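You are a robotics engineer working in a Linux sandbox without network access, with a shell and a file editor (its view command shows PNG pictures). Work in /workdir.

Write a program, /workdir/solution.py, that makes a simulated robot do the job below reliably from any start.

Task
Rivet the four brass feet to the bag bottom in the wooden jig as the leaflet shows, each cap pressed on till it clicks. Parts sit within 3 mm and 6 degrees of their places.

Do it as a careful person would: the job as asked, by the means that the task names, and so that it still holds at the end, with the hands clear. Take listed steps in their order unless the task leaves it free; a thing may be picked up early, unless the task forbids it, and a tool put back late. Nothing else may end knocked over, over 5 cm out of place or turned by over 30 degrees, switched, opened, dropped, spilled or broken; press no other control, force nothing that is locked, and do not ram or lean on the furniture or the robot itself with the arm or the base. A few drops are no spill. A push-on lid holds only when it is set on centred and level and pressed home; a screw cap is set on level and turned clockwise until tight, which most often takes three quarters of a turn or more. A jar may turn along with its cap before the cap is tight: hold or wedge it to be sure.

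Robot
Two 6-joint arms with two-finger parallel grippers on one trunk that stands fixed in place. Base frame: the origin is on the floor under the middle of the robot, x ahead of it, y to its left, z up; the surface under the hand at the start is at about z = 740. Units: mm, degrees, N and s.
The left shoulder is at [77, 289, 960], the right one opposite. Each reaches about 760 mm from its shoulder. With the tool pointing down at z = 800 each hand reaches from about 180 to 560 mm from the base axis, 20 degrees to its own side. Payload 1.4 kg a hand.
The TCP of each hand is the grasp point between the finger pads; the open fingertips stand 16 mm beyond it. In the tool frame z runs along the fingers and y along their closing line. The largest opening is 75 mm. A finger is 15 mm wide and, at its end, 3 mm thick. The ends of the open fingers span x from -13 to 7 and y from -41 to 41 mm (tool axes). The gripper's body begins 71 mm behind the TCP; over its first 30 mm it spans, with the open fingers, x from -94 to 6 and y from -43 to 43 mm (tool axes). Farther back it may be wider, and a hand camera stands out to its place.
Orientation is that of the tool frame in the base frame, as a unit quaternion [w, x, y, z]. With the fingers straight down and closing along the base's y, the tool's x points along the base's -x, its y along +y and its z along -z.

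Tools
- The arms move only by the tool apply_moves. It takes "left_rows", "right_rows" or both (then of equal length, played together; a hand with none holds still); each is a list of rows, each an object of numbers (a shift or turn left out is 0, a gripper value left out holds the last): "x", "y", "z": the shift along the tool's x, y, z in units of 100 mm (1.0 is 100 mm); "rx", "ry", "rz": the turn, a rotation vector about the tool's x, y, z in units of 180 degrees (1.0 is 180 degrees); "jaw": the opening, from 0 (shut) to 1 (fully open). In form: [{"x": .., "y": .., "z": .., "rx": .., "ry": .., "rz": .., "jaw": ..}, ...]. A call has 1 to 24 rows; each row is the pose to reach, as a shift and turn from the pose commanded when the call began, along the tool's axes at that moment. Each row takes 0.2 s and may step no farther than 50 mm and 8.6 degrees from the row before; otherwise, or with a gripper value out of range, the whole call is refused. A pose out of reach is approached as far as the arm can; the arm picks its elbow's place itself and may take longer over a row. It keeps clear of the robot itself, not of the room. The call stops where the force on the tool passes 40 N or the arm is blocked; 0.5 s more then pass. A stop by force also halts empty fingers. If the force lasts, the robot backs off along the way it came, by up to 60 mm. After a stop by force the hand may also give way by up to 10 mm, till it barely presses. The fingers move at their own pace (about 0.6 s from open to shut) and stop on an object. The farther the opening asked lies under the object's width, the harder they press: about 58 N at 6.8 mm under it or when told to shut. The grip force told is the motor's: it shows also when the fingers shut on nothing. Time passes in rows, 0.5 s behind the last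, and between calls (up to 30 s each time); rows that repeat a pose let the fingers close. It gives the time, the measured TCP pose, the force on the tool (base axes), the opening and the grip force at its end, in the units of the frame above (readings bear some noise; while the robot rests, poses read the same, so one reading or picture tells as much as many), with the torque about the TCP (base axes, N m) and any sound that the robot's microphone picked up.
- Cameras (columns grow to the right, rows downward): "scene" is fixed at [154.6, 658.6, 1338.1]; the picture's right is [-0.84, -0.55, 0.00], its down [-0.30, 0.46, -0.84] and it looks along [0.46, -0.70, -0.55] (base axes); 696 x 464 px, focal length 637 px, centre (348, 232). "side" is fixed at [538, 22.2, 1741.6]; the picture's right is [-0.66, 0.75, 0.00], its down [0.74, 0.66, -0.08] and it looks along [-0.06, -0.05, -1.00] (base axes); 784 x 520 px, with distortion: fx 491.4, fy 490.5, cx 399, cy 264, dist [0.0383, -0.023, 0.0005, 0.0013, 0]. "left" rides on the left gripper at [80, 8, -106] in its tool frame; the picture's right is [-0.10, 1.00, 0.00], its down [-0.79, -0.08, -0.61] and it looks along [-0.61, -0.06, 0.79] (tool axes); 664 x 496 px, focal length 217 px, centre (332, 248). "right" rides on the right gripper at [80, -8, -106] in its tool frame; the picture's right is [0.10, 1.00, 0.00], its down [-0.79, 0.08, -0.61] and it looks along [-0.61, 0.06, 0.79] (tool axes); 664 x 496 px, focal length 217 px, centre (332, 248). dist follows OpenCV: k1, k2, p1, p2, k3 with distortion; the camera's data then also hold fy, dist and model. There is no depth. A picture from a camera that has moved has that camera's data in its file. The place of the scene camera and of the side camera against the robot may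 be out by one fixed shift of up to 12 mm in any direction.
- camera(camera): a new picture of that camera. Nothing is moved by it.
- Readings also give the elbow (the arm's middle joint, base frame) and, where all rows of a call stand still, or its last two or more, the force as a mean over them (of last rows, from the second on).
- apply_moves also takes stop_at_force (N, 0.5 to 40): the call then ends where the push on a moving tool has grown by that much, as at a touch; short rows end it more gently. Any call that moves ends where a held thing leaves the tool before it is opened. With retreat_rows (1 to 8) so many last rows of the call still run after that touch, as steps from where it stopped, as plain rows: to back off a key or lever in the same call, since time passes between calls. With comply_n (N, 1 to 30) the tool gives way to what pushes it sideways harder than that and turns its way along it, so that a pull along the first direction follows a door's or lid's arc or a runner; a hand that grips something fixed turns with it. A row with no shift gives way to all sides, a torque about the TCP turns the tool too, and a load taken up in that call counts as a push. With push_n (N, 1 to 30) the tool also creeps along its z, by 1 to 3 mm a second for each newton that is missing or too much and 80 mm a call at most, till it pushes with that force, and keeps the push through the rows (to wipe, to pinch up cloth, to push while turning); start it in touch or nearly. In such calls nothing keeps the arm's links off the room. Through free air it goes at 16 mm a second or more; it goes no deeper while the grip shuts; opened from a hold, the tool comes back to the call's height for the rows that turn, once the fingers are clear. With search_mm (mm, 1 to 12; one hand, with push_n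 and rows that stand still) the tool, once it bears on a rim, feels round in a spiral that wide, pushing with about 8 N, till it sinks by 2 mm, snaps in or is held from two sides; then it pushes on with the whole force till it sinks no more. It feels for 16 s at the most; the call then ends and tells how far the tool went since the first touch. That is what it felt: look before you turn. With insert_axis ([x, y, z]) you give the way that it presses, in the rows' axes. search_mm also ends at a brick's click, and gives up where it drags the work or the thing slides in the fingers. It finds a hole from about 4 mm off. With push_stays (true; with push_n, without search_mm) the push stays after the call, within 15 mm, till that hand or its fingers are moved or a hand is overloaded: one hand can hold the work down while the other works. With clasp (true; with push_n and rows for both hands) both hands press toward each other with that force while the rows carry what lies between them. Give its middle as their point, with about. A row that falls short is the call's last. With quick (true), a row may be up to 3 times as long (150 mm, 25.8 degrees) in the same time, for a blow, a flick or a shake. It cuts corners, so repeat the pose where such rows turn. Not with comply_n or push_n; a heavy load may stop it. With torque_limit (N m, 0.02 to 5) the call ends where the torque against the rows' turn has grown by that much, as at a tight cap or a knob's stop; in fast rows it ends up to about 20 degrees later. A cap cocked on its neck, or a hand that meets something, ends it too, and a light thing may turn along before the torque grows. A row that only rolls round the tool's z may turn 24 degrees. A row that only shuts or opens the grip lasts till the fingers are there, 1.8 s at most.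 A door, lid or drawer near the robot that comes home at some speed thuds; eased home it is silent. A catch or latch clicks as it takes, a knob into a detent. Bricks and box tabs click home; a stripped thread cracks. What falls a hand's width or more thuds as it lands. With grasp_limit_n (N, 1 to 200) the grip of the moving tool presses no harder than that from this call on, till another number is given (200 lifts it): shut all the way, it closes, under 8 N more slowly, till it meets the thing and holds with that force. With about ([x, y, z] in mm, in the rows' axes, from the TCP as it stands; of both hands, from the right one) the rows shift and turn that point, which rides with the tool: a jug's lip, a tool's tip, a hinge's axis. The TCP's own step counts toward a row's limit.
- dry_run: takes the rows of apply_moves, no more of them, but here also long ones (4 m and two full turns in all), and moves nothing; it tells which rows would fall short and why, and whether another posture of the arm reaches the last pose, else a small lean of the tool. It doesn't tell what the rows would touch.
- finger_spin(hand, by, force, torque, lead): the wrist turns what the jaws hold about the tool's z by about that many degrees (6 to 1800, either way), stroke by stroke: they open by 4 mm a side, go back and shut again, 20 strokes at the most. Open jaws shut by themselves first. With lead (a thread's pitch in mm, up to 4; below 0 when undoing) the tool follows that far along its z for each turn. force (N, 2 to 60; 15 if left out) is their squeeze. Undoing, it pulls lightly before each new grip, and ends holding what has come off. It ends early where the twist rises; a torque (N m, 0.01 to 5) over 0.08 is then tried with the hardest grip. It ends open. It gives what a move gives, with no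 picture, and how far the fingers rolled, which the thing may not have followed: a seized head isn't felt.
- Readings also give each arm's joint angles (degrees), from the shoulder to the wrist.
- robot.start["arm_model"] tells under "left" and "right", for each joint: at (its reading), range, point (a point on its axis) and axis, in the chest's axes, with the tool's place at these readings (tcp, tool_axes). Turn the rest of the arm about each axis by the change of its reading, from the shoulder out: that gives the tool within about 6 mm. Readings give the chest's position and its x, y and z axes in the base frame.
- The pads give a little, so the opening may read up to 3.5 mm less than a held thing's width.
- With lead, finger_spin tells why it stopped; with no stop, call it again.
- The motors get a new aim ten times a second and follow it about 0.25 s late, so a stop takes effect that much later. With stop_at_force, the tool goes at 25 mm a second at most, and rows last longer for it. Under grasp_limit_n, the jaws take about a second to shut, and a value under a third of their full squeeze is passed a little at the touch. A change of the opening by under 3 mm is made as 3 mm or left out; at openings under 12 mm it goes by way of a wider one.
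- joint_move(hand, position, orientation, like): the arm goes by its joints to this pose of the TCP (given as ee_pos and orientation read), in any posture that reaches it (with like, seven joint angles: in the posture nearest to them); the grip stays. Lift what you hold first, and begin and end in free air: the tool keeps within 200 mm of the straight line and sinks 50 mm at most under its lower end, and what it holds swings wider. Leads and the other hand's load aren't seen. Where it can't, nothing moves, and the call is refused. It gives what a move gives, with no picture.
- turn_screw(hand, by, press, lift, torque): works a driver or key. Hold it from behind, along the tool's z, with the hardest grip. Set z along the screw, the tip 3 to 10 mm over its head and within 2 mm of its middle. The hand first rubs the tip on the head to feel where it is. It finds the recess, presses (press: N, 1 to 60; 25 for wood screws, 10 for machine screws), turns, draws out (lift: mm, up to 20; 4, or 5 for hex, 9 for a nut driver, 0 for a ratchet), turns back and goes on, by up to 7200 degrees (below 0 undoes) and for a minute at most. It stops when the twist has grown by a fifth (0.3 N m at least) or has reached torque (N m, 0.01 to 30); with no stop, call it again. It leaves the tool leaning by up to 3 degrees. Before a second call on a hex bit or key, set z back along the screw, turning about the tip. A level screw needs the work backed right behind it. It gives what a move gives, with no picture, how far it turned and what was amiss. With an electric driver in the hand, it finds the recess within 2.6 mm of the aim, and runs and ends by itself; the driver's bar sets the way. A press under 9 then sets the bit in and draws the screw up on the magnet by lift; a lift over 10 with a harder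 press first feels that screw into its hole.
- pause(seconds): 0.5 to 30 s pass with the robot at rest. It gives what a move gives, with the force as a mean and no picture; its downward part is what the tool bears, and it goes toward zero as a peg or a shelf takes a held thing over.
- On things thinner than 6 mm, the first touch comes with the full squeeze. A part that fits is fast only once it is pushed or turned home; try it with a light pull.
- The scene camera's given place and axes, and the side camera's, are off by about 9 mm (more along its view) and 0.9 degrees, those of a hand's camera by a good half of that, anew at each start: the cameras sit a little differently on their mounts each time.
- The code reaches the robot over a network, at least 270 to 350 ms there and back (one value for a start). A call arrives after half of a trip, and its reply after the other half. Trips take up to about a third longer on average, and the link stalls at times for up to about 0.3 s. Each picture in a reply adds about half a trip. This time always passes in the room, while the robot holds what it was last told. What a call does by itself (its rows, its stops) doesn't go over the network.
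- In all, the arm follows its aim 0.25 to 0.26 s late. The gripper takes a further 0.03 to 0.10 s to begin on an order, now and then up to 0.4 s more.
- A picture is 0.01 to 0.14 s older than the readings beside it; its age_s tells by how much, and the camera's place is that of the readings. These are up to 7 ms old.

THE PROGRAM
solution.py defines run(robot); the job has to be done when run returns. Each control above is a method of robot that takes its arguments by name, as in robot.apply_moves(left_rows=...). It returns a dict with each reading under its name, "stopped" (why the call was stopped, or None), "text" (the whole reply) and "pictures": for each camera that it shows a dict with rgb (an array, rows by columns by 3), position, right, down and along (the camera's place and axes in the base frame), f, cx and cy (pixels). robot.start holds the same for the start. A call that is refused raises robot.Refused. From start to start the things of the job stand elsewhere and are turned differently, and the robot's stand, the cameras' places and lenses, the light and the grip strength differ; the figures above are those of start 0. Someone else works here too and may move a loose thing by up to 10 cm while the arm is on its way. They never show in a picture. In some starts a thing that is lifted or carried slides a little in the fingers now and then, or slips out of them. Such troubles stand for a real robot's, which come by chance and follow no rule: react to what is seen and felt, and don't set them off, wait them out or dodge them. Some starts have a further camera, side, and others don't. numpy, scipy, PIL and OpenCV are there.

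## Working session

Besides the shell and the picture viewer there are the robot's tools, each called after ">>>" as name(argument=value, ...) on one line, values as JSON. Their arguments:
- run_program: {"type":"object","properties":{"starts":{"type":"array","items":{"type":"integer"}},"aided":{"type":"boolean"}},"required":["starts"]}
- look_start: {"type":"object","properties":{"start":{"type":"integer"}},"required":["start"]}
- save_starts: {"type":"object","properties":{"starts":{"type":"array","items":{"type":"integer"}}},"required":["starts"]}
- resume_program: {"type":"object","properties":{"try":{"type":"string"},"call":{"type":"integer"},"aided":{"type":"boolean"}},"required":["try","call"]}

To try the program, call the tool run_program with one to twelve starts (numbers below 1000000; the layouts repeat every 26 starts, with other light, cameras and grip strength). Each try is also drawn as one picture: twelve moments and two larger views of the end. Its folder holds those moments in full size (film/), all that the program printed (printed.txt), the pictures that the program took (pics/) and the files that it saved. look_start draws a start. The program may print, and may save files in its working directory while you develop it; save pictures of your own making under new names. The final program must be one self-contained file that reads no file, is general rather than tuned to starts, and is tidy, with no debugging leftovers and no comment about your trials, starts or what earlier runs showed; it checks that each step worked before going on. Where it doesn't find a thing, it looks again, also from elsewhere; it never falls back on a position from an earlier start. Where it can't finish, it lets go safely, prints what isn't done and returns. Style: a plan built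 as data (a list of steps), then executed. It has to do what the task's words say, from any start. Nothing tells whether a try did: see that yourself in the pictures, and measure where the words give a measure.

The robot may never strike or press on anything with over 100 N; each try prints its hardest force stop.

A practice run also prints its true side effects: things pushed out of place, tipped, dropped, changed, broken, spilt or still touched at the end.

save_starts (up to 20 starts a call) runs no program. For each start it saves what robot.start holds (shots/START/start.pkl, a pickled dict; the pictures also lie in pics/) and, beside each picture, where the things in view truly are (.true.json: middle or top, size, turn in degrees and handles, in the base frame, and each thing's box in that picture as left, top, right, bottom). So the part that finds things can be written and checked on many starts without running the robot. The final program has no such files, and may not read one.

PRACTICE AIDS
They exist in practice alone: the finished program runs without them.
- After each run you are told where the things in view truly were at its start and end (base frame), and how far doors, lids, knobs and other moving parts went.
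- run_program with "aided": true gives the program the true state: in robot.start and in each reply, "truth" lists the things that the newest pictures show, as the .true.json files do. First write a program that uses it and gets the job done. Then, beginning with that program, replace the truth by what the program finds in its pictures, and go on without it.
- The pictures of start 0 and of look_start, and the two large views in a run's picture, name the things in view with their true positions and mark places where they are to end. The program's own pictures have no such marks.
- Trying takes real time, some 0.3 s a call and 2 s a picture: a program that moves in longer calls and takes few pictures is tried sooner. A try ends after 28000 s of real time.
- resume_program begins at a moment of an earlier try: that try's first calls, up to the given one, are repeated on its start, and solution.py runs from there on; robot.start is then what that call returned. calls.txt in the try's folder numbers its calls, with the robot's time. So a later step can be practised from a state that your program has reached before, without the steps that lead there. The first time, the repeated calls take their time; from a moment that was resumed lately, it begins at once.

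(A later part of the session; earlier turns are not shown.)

```bash
cd /workdir; cat src/kin.py src/vis.py
```

```text
import math
from collections import namedtuple

import cv2
import numpy as np
from scipy import ndimage
from scipy.spatial.transform import Rotation

UP = np.array([0.0, 0.0, 1.0])
SIDE = {"left": 1.0, "right": -1.0}
SHOULDER_Z, SHOULDER_OUT, UPPER_ARM, FOREARM, FOREARM_BEND, WRIST = 960.0, 20.0, 264.0, 252.23, 13.76, 74.0
WRIST_TO_TCP = np.array([44.0, 0.0, 166.3])
JOINT_LOW = np.array([-148.0, -88.0, 2.0, -88.0, 2.0, -118.0])
JOINT_HIGH = np.array([173.0, 118.0, 175.0, 88.0, 178.0, 118.0])


def unit(v):
    v = np.asarray(v, float)
    return v / np.linalg.norm(v)


def from_rotvec(v):
    return cv2.Rodrigues(np.radians(np.asarray(v, float)))[0]


def rotvec(R):
    return np.degrees(Rotation.from_matrix(R).as_rotvec())


def rot(axis, degrees):
    return from_rotvec(unit(axis) * degrees)


def heading(degrees):
    return np.array([math.cos(math.radians(degrees)), math.sin(math.radians(degrees)), 0.0])


def arm_base(hand):
    return np.array([60.0, 300.0 * SIDE[hand], SHOULDER_Z])


def arm_points(hand, q):
    """Shoulder, elbow, the two wrist points, the TCP and the tool's axes at joint angles q."""
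    s = SIDE[hand]
    out = heading(-s * q[0])
    across = np.array([-out[1], out[0], 0.0])

    def link(angle):
        return math.sin(math.radians(angle)) * out + math.cos(math.radians(angle)) * UP

    shoulder = arm_base(hand) + SHOULDER_OUT * out
    elbow = shoulder + UPPER_ARM * link(q[1])
    wrist = elbow + FOREARM * link(q[1] + q[2] - FOREARM_BEND)
    along, swing = link(q[1] + q[2] + q[3]), link(q[1] + q[2] + q[3] - 90.0)
    R = rot(s * swing, q[4] - 90.0) @ np.column_stack([-swing, across, along]) @ rot(UP, -s * q[5])
    knuckle = wrist + WRIST * along
    return shoulder, elbow, wrist, knuckle, knuckle + R @ WRIST_TO_TCP, R


def forward(hand, q):
    return arm_points(hand, q)[4:]


def inverse(hand, p, R):
    """Joint angles for a TCP pose (elbow up), or None where it is out of reach."""
    s = SIDE[hand]
    v = p - R @ WRIST_TO_TCP - arm_base(hand)
    azimuth = math.degrees(math.atan2(v[1], v[0]))
    out = heading(azimuth)
    across = np.array([-out[1], out[0], 0.0])
    z = R[:, 2]
    pitch = math.atan2(z @ out, z[2]) % (2 * math.pi)
    r = v @ out - SHOULDER_OUT - WRIST * math.sin(pitch)
    h = v[2] - WRIST * math.cos(pitch)
    c = (r * r + h * h - UPPER_ARM ** 2 - FOREARM ** 2) / (2 * UPPER_ARM * FOREARM)
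    if abs(c) > 1:
        return None
    bend = math.acos(c)
    q1 = math.degrees(math.atan2(r, h) - math.atan2(FOREARM * math.sin(bend), UPPER_ARM + FOREARM * c))
    q2 = math.degrees(bend) + FOREARM_BEND
    q4 = 90.0 + s * math.degrees(math.asin(np.clip(z @ across, -1, 1)))
    swing = -math.cos(pitch) * out + math.sin(pitch) * UP
    q5 = -s * math.degrees(math.atan2(swing @ R[:, 1], -swing @ R[:, 0]))
    return np.array([-s * azimuth, q1, q2, math.degrees(pitch) - q1 - q2, q4, q5])


def tool_axes(yaw, lean=0.0, roll=0.0):
    """Tool looking along the heading yaw, its tip leant ahead by lean and to the left by roll."""
    return rot(UP, yaw) @ rot([1, 0, 0], roll) @ rot([0, 1, 0], -lean) @ np.diag([-1.0, 1.0, -1.0])
TABLE_Z = 740.0
GREY = 110.0
EDGE_NOISE = 1.6


class Pose:
    """A rigid placement: rotation R and position p."""

    def __init__(self, p=(0.0, 0.0, 0.0), R=None):
        self.p = np.array(p, float)
        self.R = np.eye(3) if R is None else np.array(R, float)

    def __matmul__(self, other):
        return Pose(self.p + self.R @ other.p, self.R @ other.R)

    def __call__(self, points):
        return np.asarray(points, float) @ self.R.T + self.p

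    def inv(self):
        return Pose(-self.R.T @ self.p, self.R.T)

    def moved(self, shift=(0.0, 0.0, 0.0), turn=None):
        """Shifted, and turned about its own origin, along the outer axes."""
        return Pose(self.p + shift, self.R if turn is None else from_rotvec(turn) @ self.R)

    def offset_to(self, other):
        return np.concatenate([other.p - self.p, rotvec(other.R @ self.R.T)])

    @property
    def yaw(self):
        return math.degrees(math.atan2(self.R[1, 0], self.R[0, 0]))


def flat_pose(x, y, z, yaw=0.0):
    return Pose((x, y, z), rot(UP, yaw))


class View:
    """A picture with its camera; its colours are scaled so that the table is a neutral grey."""

    def __init__(self, picture, pose=None):
        self.image = np.asarray(picture["rgb"], np.float32)
        self.given = Pose(picture["position"], Rotation.from_matrix(
            np.column_stack([picture["right"], picture["down"], picture["along"]])).as_matrix())
        self.pose = pose or self.given
        self.f = np.array([picture["f"], picture.get("fy", picture["f"])], float)
        self.centre = np.array([picture["cx"] - 0.5, picture["cy"] - 0.5])
        self.dist = np.array(picture["dist"], float) if "dist" in picture else None
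        self.hidden = np.zeros(self.image.shape[:2], np.uint8)
        self.slopes = {}

    def balance(self):
        xs, ys = np.meshgrid(np.arange(260.0, 700.0, 8.0), np.arange(-450.0, 330.0, 8.0))
        uv = self.project(np.column_stack([xs.ravel(), ys.ravel(), np.full(xs.size, TABLE_Z)]))
        uv = uv[self.sees(uv)]
        colours = self.sample(uv) if len(uv) > 50 else self.image.reshape(-1, 3)[::50]
        level = colours.mean(axis=1)
        colours = colours[(np.ptp(colours, axis=1) < 0.35 * level) & (level > 0.7 * np.median(level))]
        if len(colours):
            self.image = self.image * (GREY / np.median(colours, axis=0)).astype(np.float32)
        return self

    def project(self, points, pose=None):
        pose = pose or self.pose
        v = (np.asarray(points, float) - pose.p) @ pose.R
        xy = np.clip(v[..., :2] / np.maximum(v[..., 2:], 1e-3), -20, 20)
        if self.dist is not None:
            k1, k2, p1, p2, k3 = self.dist
            x, y = xy[..., 0], xy[..., 1]
            r2 = x * x + y * y
            gain = np.where(r2 < 1.5, 1 + r2 * (k1 + r2 * (k2 + r2 * k3)), 2.0)
            xy = np.stack([x * gain + 2 * p1 * x * y + p2 * (r2 + 2 * x * x),
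                           y * gain + p1 * (r2 + 2 * y * y) + 2 * p2 * x * y], axis=-1)
        return xy * self.f + self.centre

    def sees(self, uv, margin=2):
        h, w = self.hidden.shape
        u, v = np.rint(uv[..., 0]).astype(int), np.rint(uv[..., 1]).astype(int)
        inside = (u >= margin) & (u < w - margin) & (v >= margin) & (v < h - margin)
        return inside & (self.hidden[np.clip(v, 0, h - 1), np.clip(u, 0, w - 1)] == 0)

    def sample(self, uv, image=None):
        image = self.image if image is None else image
        grid = np.asarray(uv, np.float32)
        grid = grid[:, None] if grid.ndim == 2 else grid
        out = cv2.remap(image, grid[..., 0], grid[..., 1], cv2.INTER_LINEAR, borderMode=cv2.BORDER_REPLICATE)
        return out[:, 0] if np.ndim(uv) == 2 else out

    def edge_scores(self, uv, normal, tint, blur=0.8):
        """For each row of pixels, how well edges with these normals show there (0 to 1)."""
        if blur not in self.slopes:
            smooth = cv2.GaussianBlur(self.image, (0, 0), blur)
            self.slopes[blur] = [np.ascontiguousarray(np.gradient(smooth, axis=axis)) for axis in (1, 0)]
        right, down = (self.sample(uv, slope) for slope in self.slopes[blur])
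        across = right * normal[:, :1] + down * normal[:, 1:]
        along = right * normal[:, 1:] - down * normal[:, :1]
        tinted = np.sum(across * tint, axis=2) - np.abs(np.sum(along * tint, axis=2))
        plain = np.sqrt(np.mean(across ** 2, axis=2)) - np.sqrt(np.mean(along ** 2, axis=2))
        strength = np.where(tint.any(axis=1), tinted, plain) * self.sees(uv)
        return np.mean(np.tanh(np.maximum(strength * (1.0 + blur) / 9.0, -0.3)), axis=1)

    def outline_mask(self, solids, grow=2, pose=None):
        """The pixels covered by the convex hulls of these sets of points."""
        pose = pose or self.pose
        mask = np.zeros_like(self.hidden)
        for points in solids:
            points = points[(points - pose.p) @ pose.R[:, 2] > 5.0]
            if len(points) > 2:
                cv2.fillConvexPoly(mask, cv2.convexHull(np.rint(self.project(points, pose)).astype(np.int32)), 1)
        return cv2.dilate(mask, np.ones((2 * grow + 1,) * 2, np.uint8)) if grow else mask


class Edges:
    """Points on a thing's edges in its own frame, each with a neighbour along the edge and a point on the thing's side of it.

    tint weighs red, green and blue so that the thing stands out; a zero tint takes any contrast."""

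    def __init__(self, points, along, inward, tint):
        self.points = np.asarray(points, float).reshape(-1, 3)
        self.along = np.broadcast_to(np.asarray(along, float), self.points.shape)
        self.inward = np.broadcast_to(np.asarray(inward, float), self.points.shape)
        self.tint = np.broadcast_to(np.asarray(tint, float), self.points.shape)

    def __len__(self):
        return len(self.points)

    def __getitem__(self, keep):
        return Edges(self.points[keep], self.along[keep], self.inward[keep], self.tint[keep])

    def __add__(self, other):
        return Edges(*(np.vstack([getattr(self, k), getattr(other, k)]) for k in ("points", "along", "inward", "tint")))

    def placed(self, pose):
        return Edges(pose(self.points), self.along @ pose.R.T, self.inward @ pose.R.T, self.tint)

    def in_picture(self, view):
        """Pixels of the points, and unit normals that point into the thing."""
        uv = view.project(self.points)
        along = view.project(self.points + 0.1 * self.along) - uv
        normal = along[:, ::-1] * [-1.0, 1.0] / np.maximum(np.linalg.norm(along, axis=1, keepdims=True), 1e-9)
        side = np.sum(normal * (view.project(self.points + 0.1 * self.inward) - uv), axis=1, keepdims=True)
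        return uv, normal * np.where(side < 0, -1.0, 1.0)


def edge_strength(view, uv, normal, tint, steps):
    """The contrast across each edge at these pixel offsets along its normal."""
    lines = uv[:, None] + steps[None, :, None] * normal[:, None]
    sideways = normal[:, None, ::-1] * [-0.8, 0.8]
    change = sum(view.sample(lines + 0.7 * normal[:, None] + k * sideways)
                 - view.sample(lines - 0.7 * normal[:, None] + k * sideways) for k in (-1, 0, 1)) / 3
    tinted = np.einsum("nkc,nc->nk", change, tint)
    return np.where(tint.any(axis=1, keepdims=True), tinted, np.sqrt(np.mean(change ** 2, axis=2)))


def match_edges(view, edges, reach, floor=3.0):
    """For each edge point: pixel, normal, offset to the picture's edge and a weight (0 where there is none)."""
    uv, normal = edges.in_picture(view)
    steps = np.arange(-reach - 0.5, reach + 0.51, 0.5)
    strength = edge_strength(view, uv, normal, edges.tint, steps)
    middle = strength[:, 1:-1]
    peaks = np.where((middle >= strength[:, :-2]) & (middle > strength[:, 2:]), middle, 0.0)
    best = np.argmax(peaks * np.exp(-0.5 * (steps[1:-1] / reach) ** 2), axis=1)
    rows = np.arange(len(uv))
    before, top, after = (strength[rows, best + k] for k in range(3))
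    offset = steps[best + 1] + 0.25 * (before - after) / np.minimum(before - 2 * top + after, -1e-6)
    weight = np.clip((peaks[rows, best] - floor) / (2 * floor), 0.0, 1.0)
    return uv, normal, np.where(weight > 0, offset, 0.0), weight


def fit_edges(sights, sigma, reaches, start=None):
    """Adjusts parameters (prior: zero, with spread sigma) till modelled edges lie on the pictures' edges.

    sights(x) gives a list of (view, edges, pixels): the visible edges for the parameters x, and a
    function that gives their pixels for parameters near x.  Returns the parameters, their
    covariance and the share of edge points that were met."""
    sigma = np.asarray(sigma, float)
    root = np.diag(1 / sigma) if sigma.ndim == 1 else np.linalg.cholesky(np.linalg.inv(sigma)).T
    n = len(root)
    x = np.zeros(n) if start is None else np.array(start, float)
    information, share = root.T @ root, 0.0
    for reach in reaches:
        slopes, offsets, weights = [], [], []
        for view, edges, pixels in sights(x):
            if len(edges):
                uv, normal, offset, weight = match_edges(view, edges, reach)
                slopes.append(np.column_stack([np.sum((pixels(x + 0.01 * e) - uv) * normal, axis=1) / 0.01 for e in np.eye(n)]))
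                offsets.append(offset)
                weights.append(weight)
        if not slopes:
            return x, np.linalg.inv(root.T @ root), 0.0
        J, offset, weight = np.vstack(slopes), np.concatenate(offsets), np.concatenate(weights)
        step = np.zeros(n)
        for scale in np.geomspace(reach, max(0.5, reach / 5), 6):
            w = weight / (1 + ((offset - J @ step) / scale) ** 2) ** 2 / EDGE_NOISE ** 2
            information = J.T @ (J * w[:, None]) + root.T @ root
            step = np.linalg.solve(information, J.T @ (w * offset) - root.T @ root @ x)
        x = x + step
        share = float(np.mean((weight > 0) & (np.abs(offset - J @ step) < 1.0)))
    return x, np.linalg.inv(information), share


def ring(radius, count, centre=(0.0, 0.0, 0.0)):
    """Points of a level circle, and its outward normals."""
    a = np.linspace(0, 2 * np.pi, count, endpoint=False)
    out = np.column_stack([np.cos(a), np.sin(a), np.zeros(count)])
    return centre + radius * out, out


def rounded_outline(length, width, radius, step=3.0):
    """Points round a level rectangle with rounded corners, and its outward normals."""
    a, b = length / 2 - radius, width / 2 - radius
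    points, normals = [], []
    for s in (1.0, -1.0):
        for x in np.linspace(-a, a, int(2 * a / step)):
            points.append((x, s * width / 2, 0.0))
            normals.append((0.0, s, 0.0))
        for y in np.linspace(-b, b, int(3 * b / step)):
            points.append((s * length / 2, y, 0.0))
            normals.append((s, 0.0, 0.0))
    for out in (heading(angle) for angle in range(15, 360, 30)):
        points.append(np.sign(out) * [a, b, 0.0] + radius * out)
        normals.append(out)
    return np.array(points), np.array(normals)


def level_edges(points, inward, tint):
    return Edges(points, np.cross(UP, inward), inward, tint)
```

```bash
cd /workdir; cat src/things.py src/gripper.py src/arm.py
```

```text
ANY, DARK, BRIGHT = (0.0, 0.0, 0.0), (-0.33, -0.33, -0.33), (0.33, 0.33, 0.33)
WOOD, PALE_WOOD = (0.55, 0.0, -1.0), (0.6, 0.3, -0.3)
RED, BRASS = (0.5, -0.9, 0.0), (0.3, 0.5, -0.95)
HOLES = np.array([(x, y, 0.0) for y in (16.0, -16.0) for x in (75.0, -75.0)])


class Slab:
    """An upright prism whose outline is a rounded rectangle or a circle."""

    def __init__(self, length, width, radius, bottom, top, x=0.0, y=0.0):
        self.half, self.radius = np.array([length, width]) / 2, radius
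        self.bottom, self.top, self.at = bottom, top, np.array([x, y, 0.0])
        self.outline, self.out = ring(radius, 12 + 2 * int(radius)) if length == 2 * radius else rounded_outline(length, width, radius)
        self.outline = self.outline + self.at

    def distance(self, points):
        flat = np.abs(points[..., :2] - self.at[:2]) - self.half + self.radius
        across = np.linalg.norm(np.maximum(flat, 0), axis=-1) + np.minimum(flat.max(axis=-1), 0) - self.radius
        along = np.maximum(self.bottom - points[..., 2], points[..., 2] - self.top)
        return np.hypot(np.maximum(across, 0), np.maximum(along, 0)) + np.minimum(np.maximum(across, along), 0)

    def corners(self):
        return np.vstack([self.outline + UP * self.bottom, self.outline + UP * self.top])

    def facing(self, eye):
        """How squarely the wall at each outline point faces the eye."""
        sight = eye - self.outline - UP * self.top
        return np.sum(sight * self.out, axis=1) / np.linalg.norm(sight, axis=1)

    def silhouette(self, eye, tint):
        wall, along = self.facing(eye) > 0, np.cross(UP, self.out)
        top = Edges(self.outline + UP * self.top, along, np.where(wall[:, None], -UP, -self.out), tint)
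        bottom = Edges(self.outline + UP * self.bottom, along, np.where(wall[:, None], UP, -self.out), tint)
        return top[wall != (eye[2] > self.top)] + bottom[wall != (eye[2] < self.bottom)]

    def flanks(self, eye, tint):
        """The two lines at which a round slab's wall turns out of sight."""
        range_ = max(np.linalg.norm(eye[:2]), self.radius)
        heights = np.arange(self.bottom + 1.5, self.top - 1.0, 1.5 * np.linalg.norm(eye) / range_)[range_ > 0.4 * abs(eye[2])].ravel()
        outs = [heading(math.degrees(math.atan2(eye[1], eye[0]) + side * math.acos(self.radius / range_))) for side in (1, -1)]
        left, right = (Edges(self.radius * out + np.outer(heights, UP), UP, -out, tint) for out in outs)
        return left + right


def disc(radius, bottom, top):
    return Slab(2 * radius, 2 * radius, radius, bottom, top)


class Thing:
    """Something on the table: slabs at a pose."""
    slabs = ()

    def __init__(self, pose, slabs=None):
        self.pose = pose
        self.slabs = slabs or self.slabs
        self.hull = np.vstack([slab.corners() for slab in self.slabs])
        self.extent = np.linalg.norm(self.hull, axis=1).max()

    def distance(self, points, pose=None):
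        local = (pose or self.pose).inv()(points)
        return np.min([slab.distance(local) for slab in self.slabs], axis=0)

    @property
    def tilt(self):
        return math.degrees(math.acos(np.clip(self.pose.R[2, 2], -1, 1)))


class Jig(Thing):
    """Its origin is the middle of its top."""
    name, height, pocket_radius, pocket_depth = "jig", 16.0, 9.55, 5.35
    slabs = (Slab(219.2, 74.55, 5.0, -15.4, -0.25),)

    def edges(self, eye):
        slab = self.slabs[0]
        sight = eye - slab.outline
        slant = np.degrees(np.arctan2(np.sum(sight * slab.out, axis=1), sight[:, 2]))
        edges = level_edges(slab.outline + 0.75 * slab.out + 0.5 * UP, -slab.out, WOOD)[(slant < -3.0) & (slant > -58.0)]
        edges = edges + Edges(slab.outline + UP * slab.bottom, np.cross(UP, slab.out), UP, WOOD)[slant > 12.0]
        edges = edges + level_edges(slab.outline + UP * slab.top, -slab.out, BRIGHT)[slab.facing(eye) > 0.3]
        for hole in HOLES:
            rim, out = ring(self.pocket_radius, 24, hole)
            floor = level_edges(rim - UP * self.pocket_depth, -out, BRIGHT)
            edges = edges + level_edges(rim, out, BRIGHT) + floor[np.sum((eye - rim) * out, axis=1) < -0.5 * eye[2]]
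        return edges


class Plate(Thing):
    """Its origin is the middle of its underside."""
    turns, squeeze = (0.0, 180.0), 15.0

    def edges(self, eye):
        edges = self.outline_edges(eye)
        for hole in HOLES:
            edges = edges + level_edges(*ring(3.6, 10, hole + UP * self.height), self.hole_tint)
        return edges


class Panel(Plate):
    name, width, height, hole_tint = "red panel", 57.6, 3.0, (0.6, 0.0, 0.0)
    approach, release, seat_height, entry = 75.0, 68.0, 8.3, 15.0
    slabs = (Slab(199.4, 57.2, 12.3, 0.0, height),)

    def outline_edges(self, eye):
        return self.slabs[0].silhouette(eye, RED)


class Stiffener(Plate):
    name, width, height, hole_tint = "stiffener", 49.6, 4.0, ANY
    approach, release, seat_height, entry = 68.0, 60.0, 11.2, 12.0
    slabs = (Slab(183.2, 49.4, 7.0, 0.0, height),)

    def outline_edges(self, eye):
        slab = self.slabs[0]
        top, facing = slab.outline + UP * self.height, slab.facing(eye)
        return level_edges(top, -slab.out, BRIGHT)[facing > 0.25] + level_edges(top, -slab.out, ANY)[facing < 0.05]


class Rest(Thing):
    """The two rails and the bar that carry the plates; its origin is the middle of its top."""
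    name, width, height = "rest", 10.0, 0.0
    approach, release, squeeze, turns = 28.0, 24.0, 40.0, (0.0,)
    slabs = (Slab(width, 150.0, 1.0, -14.0, 0.0, x=-45.0), Slab(width, 150.0, 1.0, -14.0, 0.0, x=45.0), Slab(90.0, 10.0, 1.0, -14.0, -8.0))

    home = None

    def edges(self, eye):
        left, right = (level_edges(rail.outline, -rail.out, PALE_WOOD) for rail in self.slabs[:2])
        return left + right

    def carries(self, thing):
        return isinstance(thing, Plate) and bool(np.all(np.abs(self.pose.inv()(thing.pose.p)) < (45.0, 75.0, 3.0)))


class Part(Thing):
    """A small round part.  Where it stands, the fingertips reach down to pinch_height; where it lies, they take it at its waist."""
    turns = range(-180, 180, 15)

    def stances(self):
        """The ways it can come to rest on a level top whose middle is the origin."""
        body = self.slabs[0]
        on_side = Pose((-body.top / 2, 0.0, body.radius), rot([0, 1, 0], 90.0))
        return [Pose()] + [flat_pose(0.0, 0.0, 0.0, yaw) @ on_side for yaw in range(0, 360, 30)]

    def tumbles(self):
        """Its pose with its axis pointing every way from the middle of its body."""
        middle = Pose(UP * self.slabs[0].top / 2)
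        turns = [rot(UP, yaw) @ rot([0, 1, 0], tilt) for tilt in range(0, 181, 18)
                 for yaw in np.linspace(0.0, 360.0, 1 + int(18 * math.sin(math.radians(tilt))), endpoint=False)]
        return [Pose(self.pose(middle.p), R) @ middle.inv() for R in turns]

    @property
    def upright(self):
        return self.tilt < 12.0


class Foot(Part):
    """Its origin is the middle of its sole."""
    name, width, shoulder, height = "foot", 6.0, 14.0, 29.0
    approach, release, squeeze, seat_height, entry = 26.0, 21.0, 30.0, -5.8, 5.8
    pinch_height, waist = 18.0, 22.0
    slabs = (disc(9.0, 0.0, shoulder), disc(3.0, shoulder, height))
    sole, shaft = disc(8.6, 1.2, shoulder), disc(2.9, shoulder, height - 2.0)
    tip, tip_radius = UP * (height - 2.7), 2.7

    def edges(self, eye):
        body, post = self.slabs
        sight = unit(eye)
        rays = sight * np.arange(1.5, 30.0, 2.0)[:, None]
        sole, rim = self.sole.silhouette(eye, BRASS), body.silhouette(eye, BRASS)
        edges = sole[sole.points[:, 2] < 5.0] + rim[rim.points[:, 2] > 5.0] + body.flanks(eye, BRASS)
        if eye[2] > self.shoulder:
            edges = edges + level_edges(body.outline + UP * self.shoulder, -body.out, ANY)[body.facing(eye) > 0.3]
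        out = ring(1.0, 12)[0] @ np.linalg.svd(sight[None])[2][::-1]
        stem = self.shaft.flanks(eye, BRASS) + Edges(self.tip + self.tip_radius * out, np.cross(sight, out), -out, BRASS)[out[:, 2] > 0.1]
        return (edges[post.distance(edges.points[:, None] + np.vstack([rays, -rays])).min(axis=1) > 0.7]
                + stem[body.distance(stem.points[:, None] + np.vstack([rays, -rays])).min(axis=1) > 0.7])


class Cap(Part):
    """Its origin is the middle of its mouth."""
    name, width, height = "cap", 16.0, 12.0
    approach, release, squeeze, seat_height, entry = 30.0, 24.0, 40.0, 15.2, 8.0
    pinch_height, waist = 2.5, 5.5
    slabs = (disc(7.9, 0.2, 9.5), disc(6.0, 9.5, height + 0.1))

    def stances(self):
        return super().stances() + [Pose(UP * self.height, rot([0, 1, 0], 180.0))]

    def edges(self, eye):
        body, crown = self.slabs
        facing = body.facing(eye)
        edges = body.flanks(eye, ANY) + level_edges(body.outline + UP * body.top, -body.out, ANY)[facing > -0.25]
        edges = edges + level_edges(body.outline + UP * body.bottom, -body.out, ANY)[(facing > 0.3) | (eye[2] < 0.0)]
        return edges + level_edges(crown.outline + UP * crown.top, -crown.out, ANY)[np.full(len(crown.out), eye[2] > self.height)]


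def unhidden(points, eye, things):
    """Which points have none of these things at them or in front of them."""
    clear = np.ones(len(points), bool)
    sight = eye - points
    sight /= np.linalg.norm(sight, axis=1, keepdims=True)
    for thing in things:
        ahead = np.maximum(np.sum((thing.pose.p - points) * sight, axis=1), 0.0)
        near = clear & (np.linalg.norm(points + ahead[:, None] * sight - thing.pose.p, axis=1) < thing.extent + 2.0)
        depth = np.full(near.sum(), 1.0)
        for _ in range(12 if near.any() else 0):
            gap = thing.distance(points[near] + depth[:, None] * sight[near])
            clear[near] &= gap > np.minimum(0.25 * depth - 0.5, 1.0)
            depth += np.maximum(gap, 1.0)
    return clear


def visible_edges(view, thing, others, pose=None):
    """The edges of a thing that the view shows, in the thing's own frame."""
    pose = pose or thing.pose
    edges = thing.edges(pose.inv()(view.pose.p))
    edges = edges[view.sees(view.project(pose(edges.points)))]
    return edges[unhidden(pose(edges.points), view.pose.p, [other for other in others if other is not thing])]


def fit_thing(views, thing, base, others, sigma, reaches, start=None):
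    """The pose near base at which the thing's edges lie on those of the views, the share met and how many there were."""
    count = [0]

    def sights(x):
        pose = base.moved(x[:3], x[3:])
        seen = [(view, visible_edges(view, thing, others, pose)) for view in views]
        count[0] = sum(len(edges) for _, edges in seen)
        return [(view, edges.placed(pose), lambda y, v=view, e=edges: v.project(base.moved(y[:3], y[3:])(e.points)))
                for view, edges in seen]

    x, _, share = fit_edges(sights, sigma, reaches, start)
    return base.moved(x[:3], x[3:]), share, count[0]


def shift_scores(view, thing, pose, shifts, blur=0.8):
    """How well the view shows the thing's edges at each of these shifts of a pose (0 to 1)."""
    edges = thing.edges(pose.inv()(view.pose.p)).placed(pose)
    edges = edges[::1 + len(edges) // 100]
    return view.edge_scores(view.project(edges.points + shifts[:, None]), edges.in_picture(view)[1], edges.tint, blur)


def evidence(view, thing, others, pose):
    """How many more of the thing's edge points the view shows at a pose than chance would."""
    edges = visible_edges(view, thing, others, pose).placed(pose)
    if not len(edges):
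        return 0.0
    uv, normal = edges.in_picture(view)
    return (view.edge_scores(uv[None], normal, edges.tint)[0] - 0.3) * len(edges)


def best_pose(views, thing, poses, shifts, blur=0.8):
    """Of these poses, each with these shifts, the one at which the views show the thing best, and how well."""
    scores = np.array([np.mean([shift_scores(view, thing, pose, shifts, blur) for view in views], axis=0) for pose in poses])
    k, j = np.unravel_index(scores.argmax(), scores.shape)
    return poses[k].moved(shifts[j]), float(scores[k, j])


def cube(reach, step):
    """Shifts through a ball."""
    return np.vstack([grid(math.sqrt(reach ** 2 - z ** 2), step) + UP * z for z in np.arange(-int(reach / step), int(reach / step) + 1) * step])


def grid(reach, step, axes=np.eye(3)[:2]):
    """Shifts over a disc of the plane of two axes."""
    ticks = np.arange(-int(reach / step), int(reach / step) + 1) * step
    plane = np.stack(np.meshgrid(ticks, ticks), axis=-1).reshape(-1, 2)
    return plane[np.linalg.norm(plane, axis=1) <= reach] @ axes
FULL_OPENING = 75.0
FINGER_FRONT, FINGER_TIP = 6.2, 16.0
FINGER_Z = np.array([16.0, 13.5, 8.0, 0.0, -9.0, -16.0, -24.0, -32.0, -42.0, -62.0])
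FINGER_THICK = np.array([2.8, 3.4, 4.6, 6.1, 7.7, 10.4, 13.7, 17.1, 21.3, 22.0])
FINGER_BACK = np.array([-5.0, -8.0, -13.6, -21.4, -29.2, -35.4, -42.4, -49.1, -58.5, -80.0])


def finger_profile(z, values):
    return np.interp(-np.asarray(z, float), -FINGER_Z, values)


def box_points(low, high, step):
    ticks = [np.linspace(a, b, 2 + int((b - a) / step)) for a, b in zip(low, high)]
    points = np.stack(np.meshgrid(*ticks), axis=-1).reshape(-1, 3)
    return points[np.any((points == low) | (points == high), axis=1)]


def finger_points():
    """Points on a finger whose pad lies in the plane y = 0."""
    points = []
    for z in np.concatenate([np.arange(16.0, -20.0, -3.0), np.arange(-20.0, -63.0, -6.0)]):
        back, thick = finger_profile(z, FINGER_BACK), finger_profile(z, FINGER_THICK)
        for share in np.linspace(0.0, 1.0, int(min((FINGER_FRONT - back) / 3.0, 8.0)) + 1):
            x = FINGER_FRONT + share * (back - FINGER_FRONT)
            points += [(x, 0.0, z), (x, thick + share * (3.0 - thick) * 0.7, z)]
        points += [(FINGER_FRONT, y, z) for y in np.arange(4.0, thick - 2.0, 4.0)]
    return np.array(points)


FINGER = finger_points()
HEEL = box_points((-100.0, 0.0, -72.0), (FINGER_FRONT, 22.0, -62.0), 12.0)
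PALM = box_points((-94.0, -43.0, -101.0), (6.0, 43.0, -71.0), 12.0)
RACK = box_points((-10.0, -38.0, -71.0), (6.0, 38.0, -54.0), 12.0)
MOTOR = np.vstack([ring(33.0, 16, (-44.0, 0.0, z))[0] for z in (-101.0, -130.0, -160.0, -200.0)])
CAMERA_BOOM = np.vstack([np.array([92.0, 0.0, -122.0]) + box_points((-1.0,) * 3, (1.0,) * 3, 1.0) @ rot([0, 1, 0], 38.0) * 13.0,
                         np.linspace((0.0, 0.0, -140.0), (80.0, 0.0, -120.0), 8)])


def gripper_solids(opening):
    """The gripper as convex sets of points in the tool frame."""
    apart = np.array([0.0, opening / 2, 0.0])
    moving = (FINGER[FINGER[:, 2] >= -11.0], FINGER[FINGER[:, 2] <= -11.0], HEEL)
    return [(part + apart) * (1.0, side, 1.0) for part in moving for side in (1.0, -1.0)] + [RACK, PALM, MOTOR]


def gripper_points(opening):
    return np.vstack(gripper_solids(opening) + [CAMERA_BOOM])


def finger_edges(opening):
    """The fingers' outline as the hand's camera sees it."""
    def front(z):
        return np.column_stack([np.full(len(z), 6.0), opening / 2 + finger_profile(z, FINGER_THICK), z])

    def back(z):
        return np.column_stack([finger_profile(z, FINGER_BACK), opening / 2 + np.interp(-z, (-11, 0, 32), (0.23, 0.66, 2.42)), z])

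    edges = Edges([(6.4, opening / 2 + y, FINGER_TIP) for y in (0.8, 1.0, 1.2)], (0, 1, 0), -UP, DARK)
    for line, z, inward in ((front, np.linspace(13, -41, 36), -1.0), (back, np.linspace(10, -31, 20), 1.0)):
        edges = edges + Edges(line(z), line(z - 0.3) - line(z + 0.3), (0.0, inward, 0.0), DARK)
    return edges + edges.placed(Pose(R=np.diag([1.0, -1.0, 1.0])))


def fit_mount(picture, given, opening):
    """Where the camera sits on the gripper, from the open fingers in its picture: pose, covariance and share of edges met."""
    view, edges = View(picture), finger_edges(opening)
    view.image = 60.0 * np.log(view.image + 15.0)

    def sights(x):
        view.pose = given.moved(x[:3], x[3:])
        return [(view, edges, lambda y: view.project(edges.points, given.moved(y[:3], y[3:])))]

    fits = []
    for depth in (-16.0, -8.0, 0.0, 8.0, 16.0):
        view.pose = given.moved(depth * given.R[:, 2])
        shifts = grid(16.0, 0.6, given.R.T[:2])
        scores = view.edge_scores(view.project(edges.points + shifts[:, None]), edges.in_picture(view)[1], edges.tint)
        start = np.concatenate([depth * given.R[:, 2] - shifts[scores.argmax()], np.zeros(3)])
        fits.append(fit_edges(sights, (5.0, 5.0, 5.0, 0.4, 0.4, 0.4), (6, 4, 3, 2), start))
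    x, covariance, share = max(fits, key=lambda fit: fit[2])
    return given.moved(x[:3], x[3:]), covariance, share
ROW_KEYS = ("x", "y", "z", "rx", "ry", "rz", "jaw")


class Trouble(Exception):
    """A step that cannot be done as things stand."""


class Lost(Trouble):
    """A thing is not where it was thought to be."""

    def __init__(self, thing):
        super().__init__(f"the {thing.name} is not where it was")
        self.thing = thing


def gravity_torques(hand, q):
    """Roughly what the arm's weight asks of each joint, in N m."""
    shoulder, elbow, wrist, knuckle, _, R = arm_points(hand, q)
    centres = np.array([(shoulder + elbow) / 2, (elbow + wrist) / 2, (wrist + knuckle) / 2, knuckle + 52.0 * R[:, 2]])
    weights = 0.0098 * np.array([1.4, 1.0, 0.45, 0.95])
    out, across = heading(-SIDE[hand] * q[0]), heading(90.0 - SIDE[hand] * q[0])
    pitching = [weights[k:] @ (centres[k:] - joint) @ out for k, joint in enumerate((shoulder, elbow, wrist))]
    rolling = SIDE[hand] * weights[3] * ((centres[3] - knuckle) @ across) * (knuckle[2] - wrist[2]) / WRIST
    return np.array([0.0, *pitching, rolling, 0.0])


class Calibration:
    """How the true arm and its camera differ from what is read: a Kalman filter fed by pictures of known things.

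    Each joint has an offset, a sag under its load, play, a gain error and a passing wobble;
    the arm's base is shifted and tilted, and the camera sits off its place."""
    JOINTS, WOBBLE, MOUNT, BASE = slice(0, 30), slice(24, 30), slice(30, 36), slice(36, 42)
    WOBBLE_SPREAD = np.array([0.05, 0.04, 0.04, 0.06, 0.07, 0.05])
    PICTURE_NOISE = np.diag([0.3, 0.3, 0.3, 0.04, 0.04, 0.04]) ** 2

    def __init__(self, hand, mount, mount_covariance):
        self.hand, self.mount = hand, mount
        usual = [(0,) * 6, (0, 0, 0, 0.6, 0.7, 0), (-0.07, 0, 0, 0, 0, 0), (0, 0, -0.3, 0, 0, 0), (0,) * 6, (0,) * 6, (0, 0, 0, 0, -1.0, 0)]
        spread = [(2.5,) * 6, (0, 0.08, 0.2, 0.4, 0.7, 0), (0.04, 0, 0, 0.03, 0.05, 0.03), (0.15, 0, 0.25, 0, 0, 0),
                  self.WOBBLE_SPREAD, (0,) * 6, (30.0, 30.0, 2.0, 0.4, 0.6, 0)]
        self.usual, self.prior = np.ravel(usual).astype(float), np.diag(np.ravel(spread) ** 2)
        self.prior[self.MOUNT, self.MOUNT] = mount_covariance
        self.forget()

    def forget(self):
        self.x, self.P, self.last_q = self.usual.copy(), self.prior.copy(), None

    def causes(self, q, way):
        """What each joint's errors are in proportion to; way is the direction in which the joint last turned."""
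        return np.array([np.ones(6), gravity_torques(self.hand, q), way * np.ones(6), np.radians(q - (0, 60, 70, 20, 90, 0)), np.ones(6)])

    def base(self, x):
        """The true placement of the arm that the readings take to stand at its place."""
        at = arm_base(self.hand)
        return Pose(at).moved(*np.split(x[self.BASE], 2)) @ Pose(-at)

    def bent(self, q, causes, x):
        return self.base(x) @ Pose(*forward(self.hand, q + np.sum(causes * x[self.JOINTS].reshape(5, 6), axis=0)))

    def tool(self, q, way):
        return self.bent(q, self.causes(q, way), self.x)

    def joints(self, pose, way=0.0):
        """The joint readings at which the tool is truly at this pose, or None."""
        pose = self.base(self.x).inv() @ pose
        q = true = inverse(self.hand, pose.p, pose.R)
        for _ in range(0 if true is None else 2):
            q = true - np.sum(self.causes(q, way) * self.x[self.JOINTS].reshape(5, 6), axis=0)
        return q

    @property
    def camera_in_tool(self):
        return self.mount.moved(*np.split(self.x[self.MOUNT], 2))

    def eye(self, q, way):
        return self.tool(q, way) @ self.camera_in_tool

    def camera(self, q, way, x):
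        """The camera's pose for the parameters x, and its derivatives by them."""
        causes = self.causes(q, way)

        def pose(y):
            return self.bent(q, causes, y) @ self.mount.moved(*np.split(y[self.MOUNT], 2))

        here = pose(x)
        return here, np.column_stack([here.offset_to(pose(x + 0.01 * e)) / 0.01 for e in np.eye(len(x))])

    def arrive(self, q):
        """Forgets the passing part of the error as far as the arm has moved."""
        keep = np.ones(len(self.x))
        keep[self.WOBBLE] = 0.0 if self.last_q is None else math.exp(-np.linalg.norm(q - self.last_q) / 25.0)
        self.x, self.P, self.last_q = self.x * keep, self.P * np.outer(keep, keep), q
        self.P[self.WOBBLE, self.WOBBLE] += np.diag((1 - keep[self.WOBBLE] ** 2) * self.WOBBLE_SPREAD ** 2)

    def expect(self, q, way):
        """The camera's expected pose and its covariance."""
        self.arrive(q)
        pose, H = self.camera(q, way, self.x)
        return pose, H @ self.P @ H.T + self.PICTURE_NOISE

    def learn(self, q, way, pose, covariance):
        """Takes in a measured camera pose."""
        self.arrive(q)
        x = self.x
        for _ in range(3):
            here, H = self.camera(q, way, x)
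            gain = self.P @ H.T @ np.linalg.inv(H @ self.P @ H.T + self.PICTURE_NOISE + covariance)
            x = self.x + gain @ (here.offset_to(pose) + H @ (x - self.x))
        rest = np.eye(len(x)) - gain @ H
        self.x, self.P = x, rest @ self.P @ rest.T + gain @ (self.PICTURE_NOISE + covariance) @ gain.T


class Arm:
    """One arm, moved in true poses of its TCP.  Its elbow is kept well bent, as a straight one swings."""
    LAG = np.array([0.12, 0.33, 0.15, 0.12, 0.18, 0.15])
    STIFFNESS = np.array([80.0, 80.0, 80.0, 10.0, 10.0, 10.0])
    STEADY_ELBOW = 34.0

    def __init__(self, robot, hand):
        self.robot, self.hand = robot, hand
        self.q, self.way = None, np.zeros(6)
        self.lag, self.droop = self.LAG, np.zeros(6)
        self.load, self.grip, self.clicks = None, None, 0
        self.read(robot.start)
        self.aim, self.jaw = self.reading, FULL_OPENING
        picture = robot.start["pictures"][hand]
        self.given_mount = self.reading.inv() @ View(picture).given
        mount, covariance, _ = fit_mount(picture, self.given_mount, self.opening)
        self.calibration = Calibration(hand, mount, covariance)

    def read(self, reply):
        self.reply = reply
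        turn = Rotation.from_quat(np.roll(reply[f"{self.hand}_orientation"], -1))
        self.opening, self.force = reply[f"{self.hand}_grip_width"], np.array(reply[f"{self.hand}_ft_force"])
        self.track(Pose(reply[f"{self.hand}_ee_pos"], turn.as_matrix()), np.delete(reply[f"{self.hand}_joint angles"], 2))
        self.clicks += any(sound in line for line in reply["text"].splitlines() if "heard" in line for sound in ("snap", "click"))

    def check_load(self):
        """Raises Lost where the fingers' opening does not suit the load."""
        if self.load and abs(self.opening - self.load.width + 1.0) > 3.0 + 0.05 * self.load.width:
            raise Lost(self.load)

    def track(self, reading, coarse):
        """Takes the joint angles from a reading of the TCP, which is finer than theirs."""
        fine = inverse(self.hand, reading.p, reading.R)
        q = fine if fine is not None and np.abs(fine - coarse).max() < 3.0 else coarse
        if self.q is not None:
            self.way = np.clip(self.way + (q - self.q) / 0.25, -1.0, 1.0)
        self.reading, self.q = reading, q
        if self.load:
            self.load.pose = self.tool @ self.grip

    @property
    def tool(self):
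        return self.calibration.tool(self.q, self.way)

    def joints(self, pose, spare=0.0):
        """The joint readings for a true pose; None where the arm can't take it with some degrees to spare."""
        q = self.calibration.joints(pose)
        if q is None or np.any(q < JOINT_LOW + spare / 2) or np.any(q > JOINT_HIGH - spare / 2):
            return None
        return q if q[2] > self.STEADY_ELBOW + spare else None

    def play(self, path, **options):
        """Commands these joint angles, one to a row; tells why it was stopped, if it was."""
        poses = [Pose(*forward(self.hand, q)) for q in path]
        for first in range(0, len(poses), 24):
            part = poses[first:first + 24]
            steps = [self.aim.inv() @ pose for pose in part]
            rows = [dict(zip(ROW_KEYS, map(float, [*step.p / 100, *rotvec(step.R) / 180, self.jaw / FULL_OPENING]))) for step in steps]
            self.read(self.robot.apply_moves(**{f"{self.hand}_rows": rows}, **options))
            self.aim = self.reading if self.reply["stopped"] else part[-1]
            self.check_load()
            if self.reply["stopped"]:
                break
        return self.reply["stopped"]

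    @property
    def aimed_joints(self):
        q = inverse(self.hand, self.aim.p, self.aim.R)
        return self.q if q is None else q

    def between(self, start, end, pace):
        """Joint angles after start up to end, the TCP stepping about pace at most."""
        a, b = (Pose(*forward(self.hand, q)) for q in (start, end))
        offset = a.offset_to(b)
        count = math.ceil(max(np.linalg.norm(offset[:3]) / pace, np.linalg.norm(offset[3:]) / 6.0, np.abs(end - start).max() / 5.0, 1e-6))
        return list(np.linspace(start, end, count + 1)[1:])

    def follow(self, waypoints, pace=25.0, touching=False):
        """Goes through these joint readings, leading each joint by its lag and droop, which it learns in free air."""
        path, aimed, at = [], self.aimed_joints, self.q
        for q in waypoints:
            way = np.clip((q - at) / 0.15, -1.0, 1.0)
            path += self.between(aimed, q + way * self.lag - self.droop, pace)
            aimed, at = path[-1], q
        stopped = self.play(path + path[-1:])
        if not (stopped or touching):
            miss = np.clip(self.q - at, -0.5, 0.5)
            self.droop = np.clip(self.droop + 0.3 * miss, -1.5, 1.5)
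            self.lag = np.clip(self.lag - 0.12 * way * miss, 0.3 * self.LAG, 2.0 * self.LAG)
        return stopped

    def glide(self, goal, pace=15.0, touching=False):
        """Takes the TCP to a pose in a straight line."""
        here = self.tool
        offset = here.offset_to(goal)
        count = math.ceil(max(np.linalg.norm(offset[:3]) / pace, np.linalg.norm(offset[3:]) / 5.0, 1e-6))
        way = self.calibration.joints(goal)
        way = self.way if way is None else np.clip(self.way + (way - self.q) / 0.25, -1.0, 1.0)
        line = [self.calibration.joints(here.moved(*np.split(offset * k / count, 2)), way) for k in range(1, count + 1)]
        if any(q is None for q in line):
            raise Trouble(f"the {self.hand} arm does not reach")
        return self.follow(line, 1.5 * pace, touching)

    def settle(self, goal, tolerance, tries=5, touching=False):
        """Nudges the TCP till it is within a tolerance of the pose; height counts for less."""
        for _ in range(tries):
            if np.linalg.norm((self.tool.p - goal.p) * (1.0, 1.0, 0.5)) < tolerance:
                return
            self.glide(goal, 5.0, touching)

    def set_jaw(self, opening, **options):
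        self.jaw = float(np.clip(opening, 0.0, FULL_OPENING))
        self.play([self.q - self.droop] * 3, **options)

    def press(self, point, forces):
        """Presses a point of the tool straight down with each force in turn till a click is heard, then eases off.

        The joints are springs, so each is aimed ahead by what it gives under the force."""
        start, clicks = self.q - self.droop, self.clicks
        heights = [Pose(*forward(self.hand, self.q + change))(point)[2] for change in np.vstack([np.zeros(6), 0.01 * np.eye(6)])]
        levers = np.degrees(heights[0] - np.array(heights[1:])) / 10.0
        for force in forces:
            if self.play(self.between(self.aimed_joints, start + np.degrees(force * levers / self.STIFFNESS), 6.0)) or self.clicks > clicks:
                break
        self.play(self.between(self.aimed_joints, start, 12.0))

    def lower_to_touch(self):
        line = [self.calibration.joints(self.tool.moved(-UP * depth)) for depth in np.arange(5.0, 120.0, 5.0)]
        self.play([q for q in line if q is not None] or [self.q], stop_at_force=5.0)

    def regain_aim(self):
        """After a stop the aim is known only roughly; this sets it anew, in free air."""
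        self.aim = self.reading
        self.read(self.robot.joint_move(hand=self.hand, position=self.reply[f"{self.hand}_ee_pos"], like=self.reply[f"{self.hand}_joint angles"],
                                        orientation=self.reply[f"{self.hand}_orientation"]))

    def photograph(self):
        """A picture from the hand, with the camera where it is expected."""
        view = View(self.robot.camera(camera=self.hand)["pictures"][self.hand])
        self.track(view.given @ self.given_mount.inv(), self.q)
        view.hidden = view.outline_mask(gripper_solids(self.opening), 2, self.calibration.camera_in_tool)
        view.posture = (self.q, self.way)
        view.pose = self.calibration.eye(*view.posture)
        return view.balance()
```

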